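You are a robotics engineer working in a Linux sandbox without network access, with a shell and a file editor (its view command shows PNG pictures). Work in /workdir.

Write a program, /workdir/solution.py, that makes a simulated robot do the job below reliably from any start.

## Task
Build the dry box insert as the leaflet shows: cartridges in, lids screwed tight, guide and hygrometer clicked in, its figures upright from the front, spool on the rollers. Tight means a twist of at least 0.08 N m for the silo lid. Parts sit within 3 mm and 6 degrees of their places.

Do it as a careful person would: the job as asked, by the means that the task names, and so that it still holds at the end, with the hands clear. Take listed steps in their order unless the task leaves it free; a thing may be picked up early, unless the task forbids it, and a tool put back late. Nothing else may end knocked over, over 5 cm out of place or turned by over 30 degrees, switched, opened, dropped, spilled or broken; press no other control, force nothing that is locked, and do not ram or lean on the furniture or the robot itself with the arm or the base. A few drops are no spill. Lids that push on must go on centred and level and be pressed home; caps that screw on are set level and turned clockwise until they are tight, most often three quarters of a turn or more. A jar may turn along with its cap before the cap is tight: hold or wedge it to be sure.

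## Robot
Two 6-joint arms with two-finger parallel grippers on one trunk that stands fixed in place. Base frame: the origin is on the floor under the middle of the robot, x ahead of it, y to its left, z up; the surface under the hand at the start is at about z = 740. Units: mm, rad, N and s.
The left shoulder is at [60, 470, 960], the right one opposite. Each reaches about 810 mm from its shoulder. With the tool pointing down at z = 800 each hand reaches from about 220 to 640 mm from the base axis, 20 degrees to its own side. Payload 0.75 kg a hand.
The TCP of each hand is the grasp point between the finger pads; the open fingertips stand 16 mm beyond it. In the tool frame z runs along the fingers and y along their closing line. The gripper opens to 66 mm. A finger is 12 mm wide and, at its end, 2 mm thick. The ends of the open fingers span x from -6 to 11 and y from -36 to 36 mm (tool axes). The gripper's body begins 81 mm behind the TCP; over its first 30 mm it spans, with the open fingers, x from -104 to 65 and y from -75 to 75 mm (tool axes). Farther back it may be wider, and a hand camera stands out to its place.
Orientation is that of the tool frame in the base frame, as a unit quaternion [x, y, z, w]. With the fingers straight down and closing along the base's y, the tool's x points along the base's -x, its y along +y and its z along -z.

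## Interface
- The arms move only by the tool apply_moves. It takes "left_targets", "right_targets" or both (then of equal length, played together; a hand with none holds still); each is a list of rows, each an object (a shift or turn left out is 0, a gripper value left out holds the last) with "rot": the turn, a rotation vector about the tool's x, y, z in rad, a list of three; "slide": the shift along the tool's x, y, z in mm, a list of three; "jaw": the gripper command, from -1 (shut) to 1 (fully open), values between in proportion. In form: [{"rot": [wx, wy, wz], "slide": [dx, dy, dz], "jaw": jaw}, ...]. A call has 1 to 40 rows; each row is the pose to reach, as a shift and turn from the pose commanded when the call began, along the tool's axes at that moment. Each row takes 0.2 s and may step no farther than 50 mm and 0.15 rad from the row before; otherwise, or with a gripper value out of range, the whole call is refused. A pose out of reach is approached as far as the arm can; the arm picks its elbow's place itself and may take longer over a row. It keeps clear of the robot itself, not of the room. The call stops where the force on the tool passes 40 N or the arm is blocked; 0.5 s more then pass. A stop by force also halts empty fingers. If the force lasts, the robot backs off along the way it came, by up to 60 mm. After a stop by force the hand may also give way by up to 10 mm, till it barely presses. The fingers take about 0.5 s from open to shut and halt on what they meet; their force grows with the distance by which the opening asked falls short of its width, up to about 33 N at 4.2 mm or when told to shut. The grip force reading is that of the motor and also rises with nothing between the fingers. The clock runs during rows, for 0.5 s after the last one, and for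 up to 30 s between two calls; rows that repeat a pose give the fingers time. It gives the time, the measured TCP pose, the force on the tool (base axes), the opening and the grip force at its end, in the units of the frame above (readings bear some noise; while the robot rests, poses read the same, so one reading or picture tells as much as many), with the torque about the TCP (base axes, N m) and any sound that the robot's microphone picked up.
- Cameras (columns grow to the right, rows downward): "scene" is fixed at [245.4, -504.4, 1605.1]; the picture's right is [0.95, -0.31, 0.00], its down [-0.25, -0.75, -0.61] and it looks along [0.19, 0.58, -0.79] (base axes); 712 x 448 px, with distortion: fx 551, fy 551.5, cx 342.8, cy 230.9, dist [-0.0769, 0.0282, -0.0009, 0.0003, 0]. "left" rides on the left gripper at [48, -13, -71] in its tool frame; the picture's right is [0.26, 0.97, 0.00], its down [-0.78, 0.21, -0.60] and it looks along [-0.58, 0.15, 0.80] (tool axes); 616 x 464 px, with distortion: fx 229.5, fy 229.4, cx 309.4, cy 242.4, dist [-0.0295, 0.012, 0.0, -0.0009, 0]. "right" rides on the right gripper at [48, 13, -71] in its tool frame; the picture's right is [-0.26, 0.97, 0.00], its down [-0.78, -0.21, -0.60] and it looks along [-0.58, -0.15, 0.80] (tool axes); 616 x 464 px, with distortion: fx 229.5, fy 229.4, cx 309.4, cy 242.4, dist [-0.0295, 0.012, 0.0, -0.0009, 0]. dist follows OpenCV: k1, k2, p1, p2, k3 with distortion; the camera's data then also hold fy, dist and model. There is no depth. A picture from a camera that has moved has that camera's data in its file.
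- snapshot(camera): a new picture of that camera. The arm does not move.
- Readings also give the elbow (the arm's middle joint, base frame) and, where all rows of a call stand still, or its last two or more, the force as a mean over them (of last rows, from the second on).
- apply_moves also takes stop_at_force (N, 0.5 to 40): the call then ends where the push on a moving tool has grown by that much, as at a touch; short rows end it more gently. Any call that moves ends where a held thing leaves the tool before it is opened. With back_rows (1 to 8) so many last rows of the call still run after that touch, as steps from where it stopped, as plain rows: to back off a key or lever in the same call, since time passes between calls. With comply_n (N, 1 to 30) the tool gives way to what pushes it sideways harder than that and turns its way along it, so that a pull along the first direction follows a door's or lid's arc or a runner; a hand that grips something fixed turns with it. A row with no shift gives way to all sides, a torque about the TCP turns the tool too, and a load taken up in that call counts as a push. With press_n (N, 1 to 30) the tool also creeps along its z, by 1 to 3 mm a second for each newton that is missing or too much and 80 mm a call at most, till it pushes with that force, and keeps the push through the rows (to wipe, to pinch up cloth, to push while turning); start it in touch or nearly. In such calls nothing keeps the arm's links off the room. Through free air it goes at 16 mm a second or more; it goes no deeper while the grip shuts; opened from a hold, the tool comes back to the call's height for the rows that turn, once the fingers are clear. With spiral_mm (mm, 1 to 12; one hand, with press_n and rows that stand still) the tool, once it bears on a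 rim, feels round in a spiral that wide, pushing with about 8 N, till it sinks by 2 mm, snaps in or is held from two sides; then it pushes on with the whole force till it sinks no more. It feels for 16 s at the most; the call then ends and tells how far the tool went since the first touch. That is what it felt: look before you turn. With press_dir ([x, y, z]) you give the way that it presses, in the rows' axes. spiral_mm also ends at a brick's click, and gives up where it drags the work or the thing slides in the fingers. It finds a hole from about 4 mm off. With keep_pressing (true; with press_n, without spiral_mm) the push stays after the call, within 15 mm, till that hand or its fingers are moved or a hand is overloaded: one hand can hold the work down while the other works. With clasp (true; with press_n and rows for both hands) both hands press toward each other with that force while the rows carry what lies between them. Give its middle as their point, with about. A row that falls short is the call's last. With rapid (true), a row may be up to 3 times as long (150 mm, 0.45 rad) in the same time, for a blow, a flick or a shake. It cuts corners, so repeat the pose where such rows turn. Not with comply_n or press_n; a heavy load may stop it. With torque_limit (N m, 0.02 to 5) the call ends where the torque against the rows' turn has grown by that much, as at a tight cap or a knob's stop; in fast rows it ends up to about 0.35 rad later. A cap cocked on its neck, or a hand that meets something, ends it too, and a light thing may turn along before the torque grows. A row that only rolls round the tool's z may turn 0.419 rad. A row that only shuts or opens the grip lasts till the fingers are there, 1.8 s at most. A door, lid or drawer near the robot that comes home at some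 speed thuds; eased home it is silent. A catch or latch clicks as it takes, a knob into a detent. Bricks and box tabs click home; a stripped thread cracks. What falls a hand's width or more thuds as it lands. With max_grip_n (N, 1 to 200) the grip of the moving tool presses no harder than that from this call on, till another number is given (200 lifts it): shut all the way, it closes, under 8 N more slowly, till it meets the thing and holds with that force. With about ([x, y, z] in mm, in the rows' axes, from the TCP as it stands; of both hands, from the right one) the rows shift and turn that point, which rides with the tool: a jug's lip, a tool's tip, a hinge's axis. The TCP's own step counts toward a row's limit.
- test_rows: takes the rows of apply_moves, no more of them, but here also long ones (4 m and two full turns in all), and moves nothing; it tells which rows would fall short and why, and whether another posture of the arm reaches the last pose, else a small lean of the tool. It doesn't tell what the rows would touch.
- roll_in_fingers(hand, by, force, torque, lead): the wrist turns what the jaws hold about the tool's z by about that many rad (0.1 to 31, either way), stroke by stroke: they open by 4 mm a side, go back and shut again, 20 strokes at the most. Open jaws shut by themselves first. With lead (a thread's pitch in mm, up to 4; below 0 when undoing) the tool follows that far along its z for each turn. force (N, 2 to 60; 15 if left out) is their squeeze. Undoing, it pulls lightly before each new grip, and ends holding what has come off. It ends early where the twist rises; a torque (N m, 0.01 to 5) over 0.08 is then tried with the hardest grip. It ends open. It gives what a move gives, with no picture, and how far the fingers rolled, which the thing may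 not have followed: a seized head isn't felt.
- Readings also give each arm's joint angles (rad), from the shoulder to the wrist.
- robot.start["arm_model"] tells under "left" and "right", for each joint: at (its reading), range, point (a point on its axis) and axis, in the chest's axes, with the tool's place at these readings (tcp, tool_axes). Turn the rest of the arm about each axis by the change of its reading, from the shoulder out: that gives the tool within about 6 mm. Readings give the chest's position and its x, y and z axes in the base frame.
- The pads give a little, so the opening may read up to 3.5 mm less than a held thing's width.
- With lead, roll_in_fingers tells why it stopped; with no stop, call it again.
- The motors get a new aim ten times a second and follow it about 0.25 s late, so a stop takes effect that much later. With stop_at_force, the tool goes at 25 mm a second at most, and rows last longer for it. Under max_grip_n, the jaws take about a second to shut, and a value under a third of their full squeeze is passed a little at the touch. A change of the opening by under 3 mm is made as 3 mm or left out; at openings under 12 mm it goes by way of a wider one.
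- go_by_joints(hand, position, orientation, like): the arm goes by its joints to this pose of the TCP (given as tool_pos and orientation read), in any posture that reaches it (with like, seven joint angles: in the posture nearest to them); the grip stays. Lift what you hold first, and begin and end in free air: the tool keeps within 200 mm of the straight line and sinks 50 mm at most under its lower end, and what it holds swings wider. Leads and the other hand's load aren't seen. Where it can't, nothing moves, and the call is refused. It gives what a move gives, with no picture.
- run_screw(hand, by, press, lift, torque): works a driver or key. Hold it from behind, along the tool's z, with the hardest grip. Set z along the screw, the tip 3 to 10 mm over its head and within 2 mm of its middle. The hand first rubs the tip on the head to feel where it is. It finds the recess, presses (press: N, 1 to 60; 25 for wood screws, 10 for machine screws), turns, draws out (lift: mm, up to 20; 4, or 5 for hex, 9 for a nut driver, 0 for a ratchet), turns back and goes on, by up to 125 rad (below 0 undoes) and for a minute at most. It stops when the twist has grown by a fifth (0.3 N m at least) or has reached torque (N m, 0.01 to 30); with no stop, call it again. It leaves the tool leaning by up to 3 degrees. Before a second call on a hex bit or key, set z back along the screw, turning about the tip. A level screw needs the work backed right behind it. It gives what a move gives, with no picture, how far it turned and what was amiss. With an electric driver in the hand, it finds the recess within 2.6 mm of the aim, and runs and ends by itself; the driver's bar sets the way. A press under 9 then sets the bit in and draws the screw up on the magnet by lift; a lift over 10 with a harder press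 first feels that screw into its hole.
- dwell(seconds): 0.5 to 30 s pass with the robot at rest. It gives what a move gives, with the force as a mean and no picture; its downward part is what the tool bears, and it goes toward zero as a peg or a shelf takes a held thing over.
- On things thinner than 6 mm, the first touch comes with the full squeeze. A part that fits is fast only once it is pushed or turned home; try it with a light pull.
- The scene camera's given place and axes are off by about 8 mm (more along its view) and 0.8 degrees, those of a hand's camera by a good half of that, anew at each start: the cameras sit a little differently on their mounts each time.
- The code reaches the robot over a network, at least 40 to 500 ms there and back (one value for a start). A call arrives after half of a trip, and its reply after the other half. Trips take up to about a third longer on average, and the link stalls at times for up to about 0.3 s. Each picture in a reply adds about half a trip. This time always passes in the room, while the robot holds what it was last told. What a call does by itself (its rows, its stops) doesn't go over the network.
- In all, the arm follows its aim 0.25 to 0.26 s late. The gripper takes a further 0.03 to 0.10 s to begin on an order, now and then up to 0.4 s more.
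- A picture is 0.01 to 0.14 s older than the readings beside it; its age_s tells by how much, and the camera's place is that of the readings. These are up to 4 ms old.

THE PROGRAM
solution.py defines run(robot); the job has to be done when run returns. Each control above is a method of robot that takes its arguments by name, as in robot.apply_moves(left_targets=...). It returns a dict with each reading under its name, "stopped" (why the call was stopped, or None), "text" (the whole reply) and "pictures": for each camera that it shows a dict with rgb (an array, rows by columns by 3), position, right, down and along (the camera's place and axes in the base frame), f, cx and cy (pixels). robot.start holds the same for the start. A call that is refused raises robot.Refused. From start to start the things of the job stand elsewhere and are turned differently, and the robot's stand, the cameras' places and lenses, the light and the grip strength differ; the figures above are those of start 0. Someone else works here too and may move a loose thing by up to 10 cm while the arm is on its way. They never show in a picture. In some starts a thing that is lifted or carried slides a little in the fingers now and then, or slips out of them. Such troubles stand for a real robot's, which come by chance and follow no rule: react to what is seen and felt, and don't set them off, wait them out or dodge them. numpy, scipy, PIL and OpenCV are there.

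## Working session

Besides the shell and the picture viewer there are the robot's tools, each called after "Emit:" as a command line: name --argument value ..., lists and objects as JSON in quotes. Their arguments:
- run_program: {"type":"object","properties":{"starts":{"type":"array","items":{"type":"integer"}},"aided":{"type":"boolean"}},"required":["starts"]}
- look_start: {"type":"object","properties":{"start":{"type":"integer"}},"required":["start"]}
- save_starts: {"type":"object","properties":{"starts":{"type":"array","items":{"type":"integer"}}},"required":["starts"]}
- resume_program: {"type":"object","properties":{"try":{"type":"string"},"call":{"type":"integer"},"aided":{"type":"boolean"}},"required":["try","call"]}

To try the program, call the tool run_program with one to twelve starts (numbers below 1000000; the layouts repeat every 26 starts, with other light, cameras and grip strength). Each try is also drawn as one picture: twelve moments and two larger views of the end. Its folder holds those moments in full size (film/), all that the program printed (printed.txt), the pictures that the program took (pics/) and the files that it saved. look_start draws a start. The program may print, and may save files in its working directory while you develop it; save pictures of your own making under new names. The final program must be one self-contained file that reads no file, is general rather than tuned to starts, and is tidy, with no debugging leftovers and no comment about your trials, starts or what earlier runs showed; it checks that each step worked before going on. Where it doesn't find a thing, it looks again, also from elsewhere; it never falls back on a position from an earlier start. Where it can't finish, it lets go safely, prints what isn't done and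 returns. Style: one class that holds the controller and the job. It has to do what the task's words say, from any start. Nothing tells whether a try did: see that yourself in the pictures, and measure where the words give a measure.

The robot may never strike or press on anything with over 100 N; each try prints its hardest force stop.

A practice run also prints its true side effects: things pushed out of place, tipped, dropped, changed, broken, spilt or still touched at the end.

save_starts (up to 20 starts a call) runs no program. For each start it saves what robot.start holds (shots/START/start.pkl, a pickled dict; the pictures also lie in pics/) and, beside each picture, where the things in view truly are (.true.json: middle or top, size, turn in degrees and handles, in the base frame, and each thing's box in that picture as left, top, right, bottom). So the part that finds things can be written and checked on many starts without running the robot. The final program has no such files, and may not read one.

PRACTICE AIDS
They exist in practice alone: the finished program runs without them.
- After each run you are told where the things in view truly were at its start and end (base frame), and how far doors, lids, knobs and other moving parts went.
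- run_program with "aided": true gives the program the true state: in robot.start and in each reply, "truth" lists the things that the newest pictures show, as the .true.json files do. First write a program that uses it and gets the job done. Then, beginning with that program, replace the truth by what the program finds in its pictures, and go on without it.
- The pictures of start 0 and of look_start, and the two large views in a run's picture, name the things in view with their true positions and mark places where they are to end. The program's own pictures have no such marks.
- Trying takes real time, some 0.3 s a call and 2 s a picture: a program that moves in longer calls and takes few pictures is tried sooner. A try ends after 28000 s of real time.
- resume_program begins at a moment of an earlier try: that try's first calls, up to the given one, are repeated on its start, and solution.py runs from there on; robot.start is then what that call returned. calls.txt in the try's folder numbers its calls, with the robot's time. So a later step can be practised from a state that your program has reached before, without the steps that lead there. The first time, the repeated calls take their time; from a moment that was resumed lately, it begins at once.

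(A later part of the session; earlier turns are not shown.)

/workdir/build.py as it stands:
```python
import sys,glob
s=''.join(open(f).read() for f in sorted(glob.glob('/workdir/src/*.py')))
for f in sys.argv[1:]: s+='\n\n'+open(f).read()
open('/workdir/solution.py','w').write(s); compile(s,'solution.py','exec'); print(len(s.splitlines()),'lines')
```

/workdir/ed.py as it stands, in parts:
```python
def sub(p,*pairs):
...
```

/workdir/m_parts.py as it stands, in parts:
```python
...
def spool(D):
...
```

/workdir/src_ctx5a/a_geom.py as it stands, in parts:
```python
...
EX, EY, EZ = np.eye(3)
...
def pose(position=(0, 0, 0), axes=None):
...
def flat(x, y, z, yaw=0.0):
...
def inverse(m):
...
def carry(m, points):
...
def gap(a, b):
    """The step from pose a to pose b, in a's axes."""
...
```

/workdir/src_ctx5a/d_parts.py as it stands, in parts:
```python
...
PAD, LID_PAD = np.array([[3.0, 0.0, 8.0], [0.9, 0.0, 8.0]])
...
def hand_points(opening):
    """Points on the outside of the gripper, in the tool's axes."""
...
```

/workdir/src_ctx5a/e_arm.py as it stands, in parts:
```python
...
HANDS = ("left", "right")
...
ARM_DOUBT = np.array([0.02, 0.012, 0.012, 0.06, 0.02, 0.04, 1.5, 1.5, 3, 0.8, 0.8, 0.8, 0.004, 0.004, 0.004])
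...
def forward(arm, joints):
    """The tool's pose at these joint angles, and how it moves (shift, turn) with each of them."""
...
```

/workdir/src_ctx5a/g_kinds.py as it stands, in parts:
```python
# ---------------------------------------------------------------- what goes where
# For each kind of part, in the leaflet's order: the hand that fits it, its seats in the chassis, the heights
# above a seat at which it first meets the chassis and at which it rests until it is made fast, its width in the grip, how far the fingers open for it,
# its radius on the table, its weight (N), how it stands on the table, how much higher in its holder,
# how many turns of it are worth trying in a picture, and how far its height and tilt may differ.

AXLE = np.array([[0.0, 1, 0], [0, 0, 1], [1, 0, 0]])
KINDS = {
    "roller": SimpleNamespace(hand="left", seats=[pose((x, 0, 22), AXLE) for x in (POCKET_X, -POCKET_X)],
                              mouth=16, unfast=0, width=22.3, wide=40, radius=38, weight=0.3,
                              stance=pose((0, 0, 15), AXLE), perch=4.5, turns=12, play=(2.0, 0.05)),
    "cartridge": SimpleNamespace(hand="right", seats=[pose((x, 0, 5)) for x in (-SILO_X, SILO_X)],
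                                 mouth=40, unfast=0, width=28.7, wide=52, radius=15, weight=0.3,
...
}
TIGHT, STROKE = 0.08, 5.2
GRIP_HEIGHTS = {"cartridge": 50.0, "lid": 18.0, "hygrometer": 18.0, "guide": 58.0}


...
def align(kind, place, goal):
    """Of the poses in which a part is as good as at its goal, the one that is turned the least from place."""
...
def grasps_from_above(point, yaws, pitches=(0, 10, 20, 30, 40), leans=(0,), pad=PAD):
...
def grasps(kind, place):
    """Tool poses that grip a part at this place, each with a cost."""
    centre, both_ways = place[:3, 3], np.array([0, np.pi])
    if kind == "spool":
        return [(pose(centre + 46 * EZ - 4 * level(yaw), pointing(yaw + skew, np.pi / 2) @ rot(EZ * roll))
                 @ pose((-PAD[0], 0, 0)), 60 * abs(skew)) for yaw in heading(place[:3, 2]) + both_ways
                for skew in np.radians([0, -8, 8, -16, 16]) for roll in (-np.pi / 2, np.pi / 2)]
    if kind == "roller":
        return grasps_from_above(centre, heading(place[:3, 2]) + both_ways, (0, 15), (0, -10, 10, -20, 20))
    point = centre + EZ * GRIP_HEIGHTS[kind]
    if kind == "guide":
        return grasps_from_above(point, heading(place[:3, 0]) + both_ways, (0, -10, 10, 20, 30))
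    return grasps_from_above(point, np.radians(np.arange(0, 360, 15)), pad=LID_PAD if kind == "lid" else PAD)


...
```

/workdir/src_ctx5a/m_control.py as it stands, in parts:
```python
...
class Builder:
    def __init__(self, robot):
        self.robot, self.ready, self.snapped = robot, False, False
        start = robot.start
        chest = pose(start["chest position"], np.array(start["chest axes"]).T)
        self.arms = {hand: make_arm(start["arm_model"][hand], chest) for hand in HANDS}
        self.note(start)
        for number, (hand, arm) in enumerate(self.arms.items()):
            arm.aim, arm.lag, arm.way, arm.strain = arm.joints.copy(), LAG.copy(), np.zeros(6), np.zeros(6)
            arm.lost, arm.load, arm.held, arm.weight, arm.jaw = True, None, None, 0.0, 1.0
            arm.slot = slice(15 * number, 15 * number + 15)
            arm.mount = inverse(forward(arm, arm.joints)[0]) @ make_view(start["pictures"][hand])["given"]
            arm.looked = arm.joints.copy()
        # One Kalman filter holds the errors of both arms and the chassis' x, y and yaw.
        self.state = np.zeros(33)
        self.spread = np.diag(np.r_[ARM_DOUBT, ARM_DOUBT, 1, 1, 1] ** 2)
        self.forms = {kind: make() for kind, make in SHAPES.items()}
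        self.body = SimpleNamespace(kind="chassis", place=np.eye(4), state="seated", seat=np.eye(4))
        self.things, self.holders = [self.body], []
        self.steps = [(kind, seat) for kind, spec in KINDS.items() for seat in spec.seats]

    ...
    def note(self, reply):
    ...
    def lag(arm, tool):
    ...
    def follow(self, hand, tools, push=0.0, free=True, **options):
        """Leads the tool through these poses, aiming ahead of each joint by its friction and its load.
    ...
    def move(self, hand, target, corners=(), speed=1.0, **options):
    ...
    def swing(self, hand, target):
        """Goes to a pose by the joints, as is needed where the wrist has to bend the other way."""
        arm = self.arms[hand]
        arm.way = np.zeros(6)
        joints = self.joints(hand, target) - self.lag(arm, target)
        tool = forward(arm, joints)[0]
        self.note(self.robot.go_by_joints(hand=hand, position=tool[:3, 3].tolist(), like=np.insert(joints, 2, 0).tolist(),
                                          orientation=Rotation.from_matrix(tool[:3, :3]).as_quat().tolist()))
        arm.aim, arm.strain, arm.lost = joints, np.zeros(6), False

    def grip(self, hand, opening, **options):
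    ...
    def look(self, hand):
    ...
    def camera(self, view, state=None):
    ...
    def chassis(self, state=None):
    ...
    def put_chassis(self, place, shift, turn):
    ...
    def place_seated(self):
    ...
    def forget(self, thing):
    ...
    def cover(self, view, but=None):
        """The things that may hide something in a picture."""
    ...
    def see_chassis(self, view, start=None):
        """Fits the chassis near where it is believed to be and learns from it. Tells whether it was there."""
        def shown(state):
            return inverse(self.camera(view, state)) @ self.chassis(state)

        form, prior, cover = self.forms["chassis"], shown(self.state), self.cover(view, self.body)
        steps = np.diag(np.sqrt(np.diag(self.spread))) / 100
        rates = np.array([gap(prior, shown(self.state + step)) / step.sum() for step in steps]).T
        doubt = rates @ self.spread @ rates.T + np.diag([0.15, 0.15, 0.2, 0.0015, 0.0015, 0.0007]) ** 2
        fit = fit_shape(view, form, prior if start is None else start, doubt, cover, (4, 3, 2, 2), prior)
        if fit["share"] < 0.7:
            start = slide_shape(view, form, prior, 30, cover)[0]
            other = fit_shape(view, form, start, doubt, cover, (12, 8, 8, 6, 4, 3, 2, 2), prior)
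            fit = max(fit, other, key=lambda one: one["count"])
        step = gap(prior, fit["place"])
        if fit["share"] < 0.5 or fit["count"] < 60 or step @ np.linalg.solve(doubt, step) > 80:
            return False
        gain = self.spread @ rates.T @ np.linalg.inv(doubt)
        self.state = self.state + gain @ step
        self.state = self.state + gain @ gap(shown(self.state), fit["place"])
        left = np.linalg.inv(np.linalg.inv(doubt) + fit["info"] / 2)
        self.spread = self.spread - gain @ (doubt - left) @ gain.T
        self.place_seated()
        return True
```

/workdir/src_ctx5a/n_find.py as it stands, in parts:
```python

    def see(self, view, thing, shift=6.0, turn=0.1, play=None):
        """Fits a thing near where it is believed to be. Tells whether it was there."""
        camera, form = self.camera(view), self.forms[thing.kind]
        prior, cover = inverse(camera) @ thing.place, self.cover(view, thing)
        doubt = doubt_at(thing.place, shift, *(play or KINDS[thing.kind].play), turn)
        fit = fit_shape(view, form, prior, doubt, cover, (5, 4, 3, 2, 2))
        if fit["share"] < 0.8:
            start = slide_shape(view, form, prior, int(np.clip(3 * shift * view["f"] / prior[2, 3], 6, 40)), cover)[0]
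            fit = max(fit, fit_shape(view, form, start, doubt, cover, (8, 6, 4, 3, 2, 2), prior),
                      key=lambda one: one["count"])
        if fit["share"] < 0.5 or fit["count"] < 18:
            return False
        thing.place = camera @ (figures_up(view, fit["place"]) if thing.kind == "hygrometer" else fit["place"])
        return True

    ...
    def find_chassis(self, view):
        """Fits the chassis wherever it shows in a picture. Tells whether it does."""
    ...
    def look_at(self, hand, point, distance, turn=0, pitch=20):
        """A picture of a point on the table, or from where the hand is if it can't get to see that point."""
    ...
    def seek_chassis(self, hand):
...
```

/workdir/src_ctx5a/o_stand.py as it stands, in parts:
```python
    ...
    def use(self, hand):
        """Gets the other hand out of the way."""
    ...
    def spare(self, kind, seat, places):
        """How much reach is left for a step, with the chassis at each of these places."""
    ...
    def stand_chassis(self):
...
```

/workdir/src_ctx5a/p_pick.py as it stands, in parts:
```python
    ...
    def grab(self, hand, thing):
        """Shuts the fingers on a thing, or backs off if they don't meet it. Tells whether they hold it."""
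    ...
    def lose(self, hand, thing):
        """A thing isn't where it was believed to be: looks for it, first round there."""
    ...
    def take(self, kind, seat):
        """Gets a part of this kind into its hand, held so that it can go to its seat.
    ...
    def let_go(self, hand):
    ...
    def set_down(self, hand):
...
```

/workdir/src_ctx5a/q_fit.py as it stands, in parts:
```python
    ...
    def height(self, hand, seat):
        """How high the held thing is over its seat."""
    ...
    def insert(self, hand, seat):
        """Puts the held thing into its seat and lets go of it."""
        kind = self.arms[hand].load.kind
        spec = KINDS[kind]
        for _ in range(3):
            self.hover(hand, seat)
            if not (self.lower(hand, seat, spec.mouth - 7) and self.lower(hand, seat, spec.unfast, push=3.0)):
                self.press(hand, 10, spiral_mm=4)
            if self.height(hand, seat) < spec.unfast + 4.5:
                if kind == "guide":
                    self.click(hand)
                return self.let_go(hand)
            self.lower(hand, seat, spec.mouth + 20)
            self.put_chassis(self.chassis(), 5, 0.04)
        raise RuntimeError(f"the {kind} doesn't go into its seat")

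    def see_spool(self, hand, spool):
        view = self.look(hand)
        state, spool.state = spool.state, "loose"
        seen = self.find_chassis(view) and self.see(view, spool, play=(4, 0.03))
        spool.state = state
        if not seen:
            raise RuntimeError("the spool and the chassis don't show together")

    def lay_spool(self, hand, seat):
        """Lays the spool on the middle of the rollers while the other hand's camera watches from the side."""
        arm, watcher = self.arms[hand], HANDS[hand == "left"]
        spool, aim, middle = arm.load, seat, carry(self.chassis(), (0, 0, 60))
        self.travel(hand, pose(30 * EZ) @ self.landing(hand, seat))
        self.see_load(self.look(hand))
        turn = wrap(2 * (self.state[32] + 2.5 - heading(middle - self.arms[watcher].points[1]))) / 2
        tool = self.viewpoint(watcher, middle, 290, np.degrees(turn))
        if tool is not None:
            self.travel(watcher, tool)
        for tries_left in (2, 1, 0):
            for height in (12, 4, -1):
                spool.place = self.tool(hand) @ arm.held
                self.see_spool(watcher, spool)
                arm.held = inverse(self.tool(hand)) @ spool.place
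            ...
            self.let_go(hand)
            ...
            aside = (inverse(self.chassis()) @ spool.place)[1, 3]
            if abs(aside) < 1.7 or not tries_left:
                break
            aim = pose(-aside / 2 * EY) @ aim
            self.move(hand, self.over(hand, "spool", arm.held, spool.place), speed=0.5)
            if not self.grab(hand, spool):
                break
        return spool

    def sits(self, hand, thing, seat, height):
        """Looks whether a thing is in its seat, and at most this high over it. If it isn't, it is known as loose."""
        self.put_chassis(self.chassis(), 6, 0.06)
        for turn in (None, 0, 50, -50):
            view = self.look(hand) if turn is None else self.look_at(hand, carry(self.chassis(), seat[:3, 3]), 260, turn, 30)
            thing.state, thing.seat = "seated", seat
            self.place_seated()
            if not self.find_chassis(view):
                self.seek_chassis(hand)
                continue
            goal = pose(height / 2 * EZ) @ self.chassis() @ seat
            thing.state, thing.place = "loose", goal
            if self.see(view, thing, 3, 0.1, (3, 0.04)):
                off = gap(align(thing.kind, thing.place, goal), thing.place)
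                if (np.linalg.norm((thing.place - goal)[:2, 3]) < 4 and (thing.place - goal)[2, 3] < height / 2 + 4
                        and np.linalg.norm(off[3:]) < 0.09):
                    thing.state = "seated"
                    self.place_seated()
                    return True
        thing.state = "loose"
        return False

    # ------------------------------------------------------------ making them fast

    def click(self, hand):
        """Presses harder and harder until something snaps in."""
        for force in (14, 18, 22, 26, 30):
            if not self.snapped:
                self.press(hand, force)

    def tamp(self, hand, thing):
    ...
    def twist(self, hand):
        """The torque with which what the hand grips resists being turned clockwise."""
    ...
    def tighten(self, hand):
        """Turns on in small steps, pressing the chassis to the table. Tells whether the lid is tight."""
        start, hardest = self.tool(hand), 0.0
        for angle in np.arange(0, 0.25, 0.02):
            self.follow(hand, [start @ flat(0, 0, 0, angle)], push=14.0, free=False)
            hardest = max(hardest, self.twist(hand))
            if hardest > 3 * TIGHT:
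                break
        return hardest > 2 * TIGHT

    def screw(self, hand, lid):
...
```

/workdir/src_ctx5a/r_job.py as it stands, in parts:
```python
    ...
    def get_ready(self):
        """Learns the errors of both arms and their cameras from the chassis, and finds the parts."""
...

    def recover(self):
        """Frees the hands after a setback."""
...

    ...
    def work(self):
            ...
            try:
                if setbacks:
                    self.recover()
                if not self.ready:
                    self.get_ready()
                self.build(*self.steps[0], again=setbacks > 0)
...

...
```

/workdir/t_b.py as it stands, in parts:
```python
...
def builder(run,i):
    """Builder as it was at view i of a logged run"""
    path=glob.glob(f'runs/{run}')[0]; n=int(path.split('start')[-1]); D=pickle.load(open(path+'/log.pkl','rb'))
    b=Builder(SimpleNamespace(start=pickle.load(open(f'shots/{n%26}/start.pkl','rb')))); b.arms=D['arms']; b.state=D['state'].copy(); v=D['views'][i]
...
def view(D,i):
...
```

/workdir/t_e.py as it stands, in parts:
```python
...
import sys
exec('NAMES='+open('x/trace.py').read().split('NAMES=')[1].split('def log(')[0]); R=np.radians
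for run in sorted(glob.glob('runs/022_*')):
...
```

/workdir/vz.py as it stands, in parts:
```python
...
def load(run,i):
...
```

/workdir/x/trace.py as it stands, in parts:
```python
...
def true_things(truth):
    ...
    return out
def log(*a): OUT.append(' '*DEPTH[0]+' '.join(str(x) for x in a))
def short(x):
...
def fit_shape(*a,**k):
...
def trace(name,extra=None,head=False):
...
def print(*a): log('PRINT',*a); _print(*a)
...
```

```bash
cd /workdir && cat > t_sp.py <<'E'
from t_b import *
import sys
exec('NAMES='+open('x/trace.py').read().split('NAMES=')[1].split('def log(')[0]); R=np.radians
for run in sorted(glob.glob('runs/02[12]_*')):
    D=pickle.load(open(run+'/log.pkl','rb')); V=D['views']; i=len(V)-1
    T={k:P for k,P,t in true_things(V[i]['truth'])}
    if 'spool' not in T or 'chassis' not in T: continue
    Q=inverse(T['chassis'])@T['spool']
    if np.hypot(*Q[:2,3])>20: continue
    out=''
    for play in ((6,4,.03,.1),(6,.2,.003,.01)):
        b,D=builder(run[5:],i); v=view(D,i); sp=[t for t in b.things if t.kind=='spool'][0]; sp.state='seated'; sp.seat=KINDS['spool'].seats[0]; b.place_seated()
        b.put_chassis(b.chassis(),3,.02); b.spread[:30,:30]=np.diag(np.r_[ARM_DOUBT,ARM_DOUBT]**2)/100
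        ok=b.see_chassis(v); sp.state='loose'
        if play[1]>1: b.see(v,sp,play[0],play[3],play[1:3])
        else:
            cam=b.camera(v); f=fit_shape(v,b.forms['spool'],inverse(cam)@sp.place,[.2,.2,4,.005,.005,.005],b.cover(v,sp),(6,5,4,3,2,2)); sp.place=cam@f['place']; out+=' %.2f'%f['share']
        out+=' %s'%np.round((inverse(b.chassis())@sp.place)[:3,3]-Q[:3,3],1)
    eye=(inverse(b.chassis())@b.camera(v))[:3,3]
    print(run[5:],'true',np.round(Q[:3,3],1),'err',out,'eye',np.round(eye))
E
python3 t_sp.py
```

```text
021_start10 true [-0.6 -0.6 92. ] err  [-0.1  1.3 -2. ] 0.85 [ 0.4  0.3 -0.2] eye [  39. -147.  306.]
021_start12 true [-0.2 -1.7 92. ] err  [ 1.2 -0.  -1.8] 0.88 [ 0.4  0.8 -0.1] eye [-104.  110.  307.]
021_start2 true [-0.2 -0.7 92. ] err  [-1.2  1.8 -2.7] 0.88 [ 0.1  0.8 -0. ] eye [114. -98. 307.]
021_start21 true [-0.2  1.6 92. ] err  [ 1.2 -1.9 -2.1] 0.93 [ 0.3 -1.2 -0.2] eye [-115.   97.  307.]
022_start39 true [-0.1 -1.3 92. ] err  [-0.8  0.8 -1.6] 0.87 [-0.   0.2 -0.1] eye [ 109. -105.  309.]
022_start40 true [-0.4 -0.6 92. ] err  [-0.2  1.1 -1.2] 0.84 [ 0.3  0.7 -0.2] eye [116. -94. 308.]
022_start41 true [ 0.1  0.1 92. ] err  [-0.6  0.8 -1.3] 0.88 [-0.1  0.4 -0.2] eye [ 109. -104.  308.]
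022_start44 true [-0.3 -0.3 92. ] err  [-0.2  0.3 -1.1] 0.85 [ 0.2 -0.1 -0.1] eye [ 105. -107.  308.]
022_start45 true [ 0.3 -1.6 92. ] err  [-0.6  0.7 -1. ] 0.85 [-0.3  0.3 -0.2] eye [ 106. -109.  308.]
022_start46 true [ 0.1 -0.6 92. ] err  [-0.7  1.4 -1. ] 0.83 [-0.1  1.2 -0.2] eye [131. -80. 305.]
022_start47 true [-0.1 -0.2 92. ] err  [-0.4  1.2 -0.6] 0.91 [-0.1  0.9 -0.1] eye [120. -95. 308.]
022_start48 true [-0.  -2.4 92. ] err  [-0.5  0.7 -1.2] 0.85 [-0.   0.3 -0.2] eye [116. -97. 308.]
022_start49 true [ 0.1  0.1 92. ] err  [-0.6  0.5 -1.2] 0.87 [-0.2  0.  -0.1] eye [ 108. -105.  309.]
022_start50 true [-0.2 -0.  92. ] err  [-0.8  0.9 -1.4] 0.83 [ 0.   0.4 -0.1] eye [116. -98. 307.]
022_start51 true [ 0.   0.5 92. ] err  [-0.6  0.2 -0.7] 0.87 [-0.1 -0.  -0.1] eye [129. -82. 307.]
```

```bash
cd /workdir && cat > /tmp/p1.py <<'E'
import sys; sys.path.insert(0,'/workdir')
from ed import sub
sub('src/g_kinds.py',
('''    return grasps_from_above(point, np.radians(np.arange(0, 360, 15)), pad=LID_PAD if kind == "lid" else PAD)''',
'''    return grasps_from_above(point, ALL_ROUND, (0, 10, 20, 30, 40, 45, 50), pad=LID_PAD if kind == "lid" else PAD)'''),
('''TIGHT, STROKE = 0.08, 5.2
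''','''TIGHT, STROKE = 0.08, 5.2
ALL_ROUND = np.radians(np.arange(0, 360, 15))
'''),
('''# For each kind of part, in the leaflet's order: the hand that fits it, its seats in the chassis, the heights
# above a seat at which it first meets the chassis and at which it rests until it is made fast, its width in the grip, how far the fingers open for it,
# its radius on the table, its weight (N), how it stands on the table, how much higher in its holder,
# how many turns of it are worth trying in a picture, and how far its height and tilt may differ.
''','''# For each kind of part, in the leaflet's order: the hand that fits it, its seats in the chassis, the heights
# above a seat at which it first meets the chassis and at which it rests until it is made fast, its width in
# the grip, how far the fingers open for it, its radius on the table, its weight (N), how it stands on the
# table, how much higher in its holder, how many turns of it are worth trying in a picture, and how far its
# height and tilt may differ.
'''))
for f in ('o_stand','p_pick','q_fit'): sub(f'src/{f}.py',('np.radians(np.arange(0, 360, 15))','ALL_ROUND'))
sub('src/m_control.py',
('''        joints = self.joints(hand, target) - self.lag(arm, target)
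        tool = forward(arm, joints)[0]
        self.note(self.robot.go_by_joints(hand=hand, position=tool[:3, 3].tolist(), like=np.insert(joints, 2, 0).tolist(),
                                          orientation=Rotation.from_matrix(tool[:3, :3]).as_quat().tolist()))
        arm.aim, arm.strain, arm.lost = joints, np.zeros(6), False
''','''        goal = self.joints(hand, target) - self.lag(arm, target)
        legs = np.linspace(arm.joints, goal, int(np.abs(goal - arm.joints).max()) + 2)[1:-1]
        for joints in [*legs[np.abs(legs[:, 4]) > 0.25], goal]:
            tool = forward(arm, joints)[0]
            self.note(self.robot.go_by_joints(
                hand=hand, position=tool[:3, 3].tolist(), like=np.insert(joints, 2, 0).tolist(),
                orientation=Rotation.from_matrix(tool[:3, :3]).as_quat().tolist()))
            arm.aim, arm.strain, arm.lost = joints, np.zeros(6), False
'''),
('if fit["share"] < 0.5 or fit["count"] < 60 or step','if fit["share"] < 0.42 or fit["count"] < 50 or step'),
('self.robot, self.ready, self.snapped = robot, False, False','self.robot, self.ready, self.part, self.snapped = robot, False, None, False'))
sub('src/q_fit.py',
('''        start, hardest = self.tool(hand), 0.0
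        for angle in np.arange(0, 0.25, 0.02):
            self.follow(hand, [start @ flat(0, 0, 0, angle)], push=14.0, free=False)
            hardest = max(hardest, self.twist(hand))
            if hardest > 3 * TIGHT:
                break
        return hardest > 2 * TIGHT
''','''        start, twists = self.tool(hand), []
        for angle in np.arange(0, 0.4, 0.02):
            self.follow(hand, [start @ flat(0, 0, 0, angle)], push=14.0, free=False)
            twists.append(self.twist(hand))
            if twists[-1] > 3 * TIGHT:
                break
            if len(twists) > 6 and np.mean(twists[-4:]) < 1.4 * TIGHT:
                return False
        return True
'''),
('''    def see_spool(self, hand, spool):
        view = self.look(hand)
        state, spool.state = spool.state, "loose"
        seen = self.find_chassis(view) and self.see(view, spool, play=(4, 0.03))
''','''    def see_spool(self, hand, spool, seat=None):
        """Fits the spool and the chassis in one picture; with a seat, the spool is taken to rest at its height."""
        view = self.look(hand)
        state, spool.state = spool.state, "loose"
        seen = self.find_chassis(view)
        if seat is not None:
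            spool.place = align("spool", spool.place, self.chassis() @ seat)
        seen = seen and self.see(view, spool, play=(4 if seat is None else 0.2, 0.03))
'''),
('''            self.let_go(hand)
            self.see_spool(watcher, spool)
''','''            self.let_go(hand)
            self.see_spool(watcher, spool, seat)
'''),
('if abs(aside) < 1.7 or not tries_left:\n                break','if abs(aside) < 1.5 or not tries_left:\n                return'),
('''            if not self.grab(hand, spool):
                break
        return spool
''','''            if not self.grab(hand, spool):
                return
'''),
('''                return self.let_go(hand)
''','''                self.let_go(hand)
                return
'''))
s=open('src/q_fit.py').read()
a=s.index('    def sits('); b=s.index('    # ------------------------------------------------------------ making them fast')
s=s[:a]+'''    def sits(self, hand, thing, seat, height):
        """Looks, from several sides if need be, whether a thing is in its seat and at most this high over it."""
        self.put_chassis(self.chassis(), 6, 0.06)
        for turn in (None, 0, 50, -50, 20):
            middle = carry(self.chassis(), seat[:3, 3])
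            view = self.look(hand) if turn is None else self.look_at(hand, middle, 260, turn, 30)
            thing.state, thing.seat = "seated", seat
            self.place_seated()
            if not self.find_chassis(view):
                self.seek_chassis(hand)
                continue
            goal = pose(height / 2 * EZ) @ self.chassis() @ seat
            thing.state, thing.place = "loose", goal
            if self.see(view, thing, 3, 0.1, (3, 0.04), share=0.66):
                off = gap(align(thing.kind, thing.place, goal), thing.place)
                if (np.linalg.norm((thing.place - goal)[:2, 3]) < 4 and (thing.place - goal)[2, 3] < height / 2 + 4
                        and np.linalg.norm(off[3:]) < 0.09):
                    thing.state = "seated"
                    self.place_seated()
                    return True
        return False

    def confirm(self, hand, seat, height):
        thing = self.part
        if not self.sits(hand, thing, seat, height):
            self.part = None
            self.lose(hand, thing)
            raise RuntimeError(f"the {thing.kind} isn't in its seat")

'''+s[b:]
open('src/q_fit.py','w').write(s)
sub('src/m_control.py',('def see(self, view, thing, shift=6.0, turn=0.1, play=None):','def see(self, view, thing, shift=6.0, turn=0.1, play=None, share=0.5):'),
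('''        if fit["share"] < 0.5 or fit["count"] < 18:''','''        if fit["share"] < share or fit["count"] < 18:'''))
s=open('src/r_job.py').read()
a=s.index('    def recover('); b=s.index('        try:\n            if setbacks:\n                self.recover()\n            for hand in HANDS:')
s=s[:a]+'''    def recover(self, keep=False):
        """Gets the hands clear and empty after a setback; with keep, the step's part stays in the fingers."""
        for hand, arm in self.arms.items():
            thing = arm.load
            if thing and arm.opening < KINDS[thing.kind].width - 8:
                thing.place, arm.load, arm.weight, self.part = self.tool(hand) @ arm.held, None, 0.0, None
                self.forget(thing)
            if not arm.load:
                self.grip(hand, max(arm.opening + 14, 40))
            self.move(hand, pose(max(900 - self.tool(hand)[2, 3], 0) * EZ) @ self.tool(hand), speed=0.6)
            if thing and not arm.load:
                self.lose(hand, thing)
            elif thing and not (keep and thing is self.part):
                self.part = None
                self.set_down(hand)

    def build(self, kind, seat):
        """One step of the leaflet. A step that is begun again goes on from where its part has got to."""
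        spec = KINDS[kind]
        hand, arm = spec.hand, self.arms[spec.hand]
        if self.part is None:
            if self.spare(kind, seat, self.chassis()) < 0:
                self.stand_chassis()
            self.take(kind, seat)
            self.part, self.snapped = arm.load, False
        if arm.load:
            (self.lay_spool if kind == "spool" else self.insert)(hand, seat)
        self.confirm("right" if kind == "spool" else hand, seat, spec.unfast)
        if kind == "lid" or kind in ("hygrometer", "guide") and not self.snapped:
            if self.spare(kind, seat, self.chassis()) < -5:
                self.stand_chassis()
            self.use(hand)
            (self.screw if kind == "lid" else self.tamp)(hand, self.part)
            self.confirm(hand, seat, 0)
        self.part = None

    def work(self):
        setbacks = 0
        while self.steps and setbacks < 6:
            try:
                if setbacks:
                    self.recover(keep=setbacks % 2 == 1)
                if not self.ready:
                    self.get_ready()
                self.build(*self.steps[0])
                self.steps, setbacks = self.steps[1:], 0
            except (RuntimeError, self.robot.Refused) as trouble:
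                print(f"Setback: {trouble}.")
                setbacks += 1
'''+s[b:]
open('src/r_job.py','w').write(s)
E
python3 /tmp/p1.py && cat ed.py && cat > t_sw.py <<'E'
from t_b import *
# the tool's path in a swing by the joints
for run in sorted(glob.glob('runs/022_*')):
    D=pickle.load(open(run+'/log.pkl','rb')); M=[m for m in D['moves'] if m['hand']=='left']; arm=D['arms']['left']; out=''
    for a,b in zip(M,M[1:]):
        if a['joints'][4]*b['joints'][4]<0:
            b0=Builder.__new__(Builder); b0.arms=D['arms']; b0.state=D['state']
            tgt=pose((*b['tool'][:2,3],max(b['tool'][2,3],1000)),b['tool'][:3,:3]); g=b0.joints('left',tgt)
            Z=[(carry(forward(arm,j)[0],hand_points(66))) for j in np.linspace(a['joints'],g,30)]
            out+=' | max %.1f z %.0f y %.0f x %.0f'%(np.abs(g-a['joints']).max(),min(z[:,2].min() for z in Z),min(z[:,1].min() for z in Z),min(z[:,0].min() for z in Z))
    print(run[-7:],out)
E
python3 t_sw.py; grep -n -A12 "PICK left roller" runs/022_start50/trace.txt | cut -c1-150 | head -40
```

```text
32: PICK left roller@[486. 321. 755.] [486. 318. 763.]  #56 t133
33-  see v22 roller@[486. 321. 755.] -> True 0.77/144 
34-  see v23 roller@[485. 324. 756.] -> True 0.79/145 
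35-  FAR left [ 4.6 -2.2 10.5] at [484. 320. 764.]
36-  see v24 roller@[484. 324. 756.] 2.00 0.03 -> False 0.13/24  TRUTH [493.0, 322.0, 760.0] tilt 20
37- pick  -> True  open 20.8 pitch 10
38- HOVER left [40.  0. 22.]  #65 t152
39-  see_load v25 -> True 0.71/98 [ 4.   0.4 18.9] tilt 87.2
40-  see_chassis v25 -> True 0.58/116 [ 0.3 -0.1  0. ]
41-  see_load v26 -> True 0.70/97 [ 4.1  0.4 18.9] tilt 87.0
42-  see_chassis v26 -> True 0.57/95 [-0.1 -0.  -0. ]
43- lower left [40.  0. 22.] 9 -> True  [0.1 0.4 9.1] F[ 0. -2.  2.]
44- lower left [40.  0. 22.] 0 -> True  [ 0.1  0.1 -0.3] F[-5.  8.  9.]
--
50: PICK left roller@[468. 392. 762.] [466. 389. 769.]  #74 t167
51-  see v28 roller@[468. 392. 762.] -> True 0.82/127 
52-  see v29 roller@[469. 393. 759.] -> True 0.83/125 
53-  see v30 roller@[469. 393. 759.] 2.00 0.03 -> True 0.69/123 
54- pick  -> True  open 20.6 pitch 20
55- HOVER left [-40.   0.  22.]  #83 t183
56-  see_load v31 -> True 0.71/95 [2.1 0.4 7.2] tilt -88.5
57-  see_chassis v31 -> True 0.65/240 [-0.3 -0.4  0. ]
58-  see_load v32 -> True 0.80/107 [2.1 0.4 7.2] tilt -88.6
59-  see_chassis v32 -> True 0.56/179 [ 0.  -0.1  0. ]
60- lower left [-40.   0.  22.] 9 -> True  [0.1 0.4 9.5] F[-2.  4.  1.]
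61- lower left [-40.   0.  22.] 0 -> True  [-0.1  0.2 -0.4] F[-3.  6.  6.]
62- SITS left roller@[338.  13. 762.] [-40.   0.  22.] 0  #91 t199Traceback (most recent call last):
  File "/tmp/p1.py", line 118, in <module>
    sub('src/m_control.py',('def see(self, view, thing, shift=6.0, turn=0.1, play=None):','def see(self, view, thing, shift=6.0, turn=0.1, play=None, share=0.5):'),
    ~~~^^^^^^^^^^^^^^^^^^^^^^^^^^^^^^^^^^^^^^^^^^^^^^^^^^^^^^^^^^^^^^^^^^^^^^^^^^^^^^^^^^^^^^^^^^^^^^^^^^^^^^^^^^^^^^^^^^^^^^^^^^^^^^^^^^^^^^^^^^^^^^^^^^^^^^^^^^^^^
    ('''        if fit["share"] < 0.5 or fit["count"] < 18:''','''        if fit["share"] < share or fit["count"] < 18:'''))
    ^^^^^^^^^^^^^^^^^^^^^^^^^^^^^^^^^^^^^^^^^^^^^^^^^^^^^^^^^^^^^^^^^^^^^^^^^^^^^^^^^^^^^^^^^^^^^^^^^^^^^^^^^^^^^^^^^^^^^^^^
  File "/workdir/ed.py", line 4, in sub
    assert s.count(a)>=1,(p,a); s=s.replace(a,b)
           ^^^^^^^^^^^^^
AssertionError: ('src/m_control.py', 'def see(self, view, thing, shift=6.0, turn=0.1, play=None):')
python3.13: can't open file '/workdir/t_sw.py': [Errno 2] No such file or directory
```

```bash
cd /workdir && python3 - <<'E'
s=open('/tmp/p1.py').read()
head=s[:s.index("sub('src/g_kinds.py'")]
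rest=s[s.index("sub('src/m_control.py',('def see("):].replace("sub('src/m_control.py',('def see(","sub('src/n_find.py',('def see(")
exec(head+rest)
E
grep -n "def see(" src/*; cat > t_sw.py <<'E'
from t_b import *
# the tool's path in a swing by the joints
for run in sorted(glob.glob('runs/022_*')):
    D=pickle.load(open(run+'/log.pkl','rb')); M=[m for m in D['moves'] if m['hand']=='left']; arm=D['arms']['left']; out=''
    for a,b in zip(M,M[1:]):
        if a['joints'][4]*b['joints'][4]<0:
            b0=Builder.__new__(Builder); b0.arms=D['arms']; b0.state=D['state']
            tgt=pose((*b['tool'][:2,3],max(b['tool'][2,3],1000)),b['tool'][:3,:3]); g=b0.joints('left',tgt)
            Z=[(carry(forward(arm,j)[0],hand_points(66))) for j in np.linspace(a['joints'],g,30)]
            out+=' | max %.1f z %.0f y %.0f x %.0f'%(np.abs(g-a['joints']).max(),min(z[:,2].min() for z in Z),min(z[:,1].min() for z in Z),min(z[:,0].min() for z in Z))
    print(run[-7:],out)
E
python3 t_sw.py; cat vc.py | head -30; python3 vc.py roller 70 3 3 022_start50:22 022_start50:23 022_start50:24
```

```text
src/n_find.py:2:    def see(self, view, thing, shift=6.0, turn=0.1, play=None, share=0.5):
start39  | max 2.3 z 914 y 196 x 229 | max 3.0 z 892 y -4 x 227
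start40  | max 2.4 z 903 y -35 x 198 | max 3.1 z 898 y 15 x 227
start41  | max 3.0 z 924 y -96 x 199 | max 3.0 z 902 y 21 x 227
start43 
start44  | max 2.1 z 915 y 6 x 239 | max 3.0 z 906 y 31 x 225
start45  | max 2.3 z 922 y 88 x 228 | max 3.0 z 898 y 7 x 226
start46  | max 2.8 z 907 y -67 x 199 | max 3.0 z 904 y 20 x 221
start47  | max 2.8 z 919 y -179 x 188 | max 2.8 z 905 y 13 x 228
start48  | max 2.4 z 902 y -56 x 205 | max 3.1 z 901 y 16 x 223
start49  | max 2.3 z 907 y 263 x 224 | max 3.0 z 895 y 12 x 222
start50  | max 2.7 z 900 y -42 x 189 | max 3.1 z 902 y 14 x 228
start51  | max 2.6 z 894 y -33 x 180 | max 3.0 z 900 y 38 x 228
# usage: vc.py kind radius scale cols run:idx[r] ...  crop round the thing's origin, overlay of believed poses (no refit)
from dev import *
F={k:m() for k,m in SHAPES.items()}; kind=sys.argv[1]; rad=int(sys.argv[2]); sc=int(sys.argv[3]); ims=[]; cache={}
for a in sys.argv[5:]:
    run,i=a.split(':'); raw=i.endswith('r')
    if run not in cache: cache[run]=pickle.load(open(glob.glob(f'runs/{run}*')[0]+'/log.pkl','rb'))
    v=dict(cache[run]['views'][int(i.rstrip('r'))]); v['image']=cv2.imdecode(v['jpg'],1).astype(np.float32); v['cover']=[(fingers_shape(v['opening'])[1],inverse(v['mount']),1.5)]
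    items=[(k,inverse(v['cam'])@P) for k,P,st in v['things'] if st!='held']
    if v['held']: items.insert(0,(v['held'][0],inverse(v['mount'])@v['held'][1]))
    C=items[0][1] if items[0][0]==kind else min((C for k,C in items if k==kind),key=lambda C:np.linalg.norm((v['mount']@C)[:2,3]))
    px=project(v,C[:3,3]); im=draw(v,[] if raw else [(F[k],P) for k,P in items],sc,(*px,rad)); cv2.putText(im,a,(5,20),0,.6,(0,255,255),2); ims.append(im)
cv2.imwrite('v/a.png',mont(ims,int(sys.argv[4])))
```

View /workdir/v/a.png

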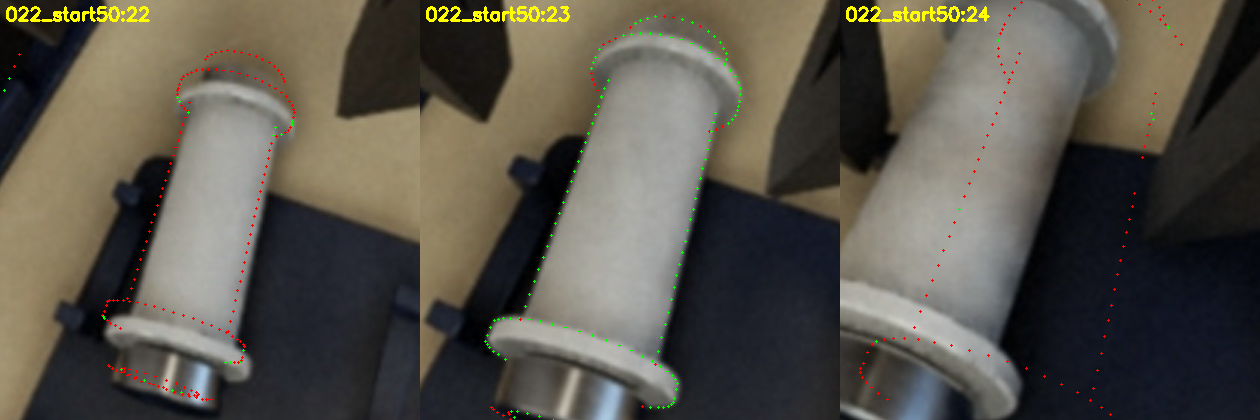

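```bash
cd /workdir && python3 build.py x/trace.py && python3 t_plan.py 17 9 1 2
```

```text
1839 lines
17 |r-97 p10 12/12 g23>387,-17,-33 r0 r20 c0 c0 l0 l:stage h40 g10 s11 9s
9 |l-96 p0 7/7 g21>363,-8,-39 r0 r20 c0 c0 l:stage l:stage h50 g10 s8 8s
1 |r-96 p0 8/8 g26>370,-20,-37 r0 r20 c0 c0 l0 l0 h45 g10 s7 10s
2 |r96 p0 8/8 g31>385,-33,-26 r0 r20 c0 c10 l0 l:stage h20 g10 s16 8s
```

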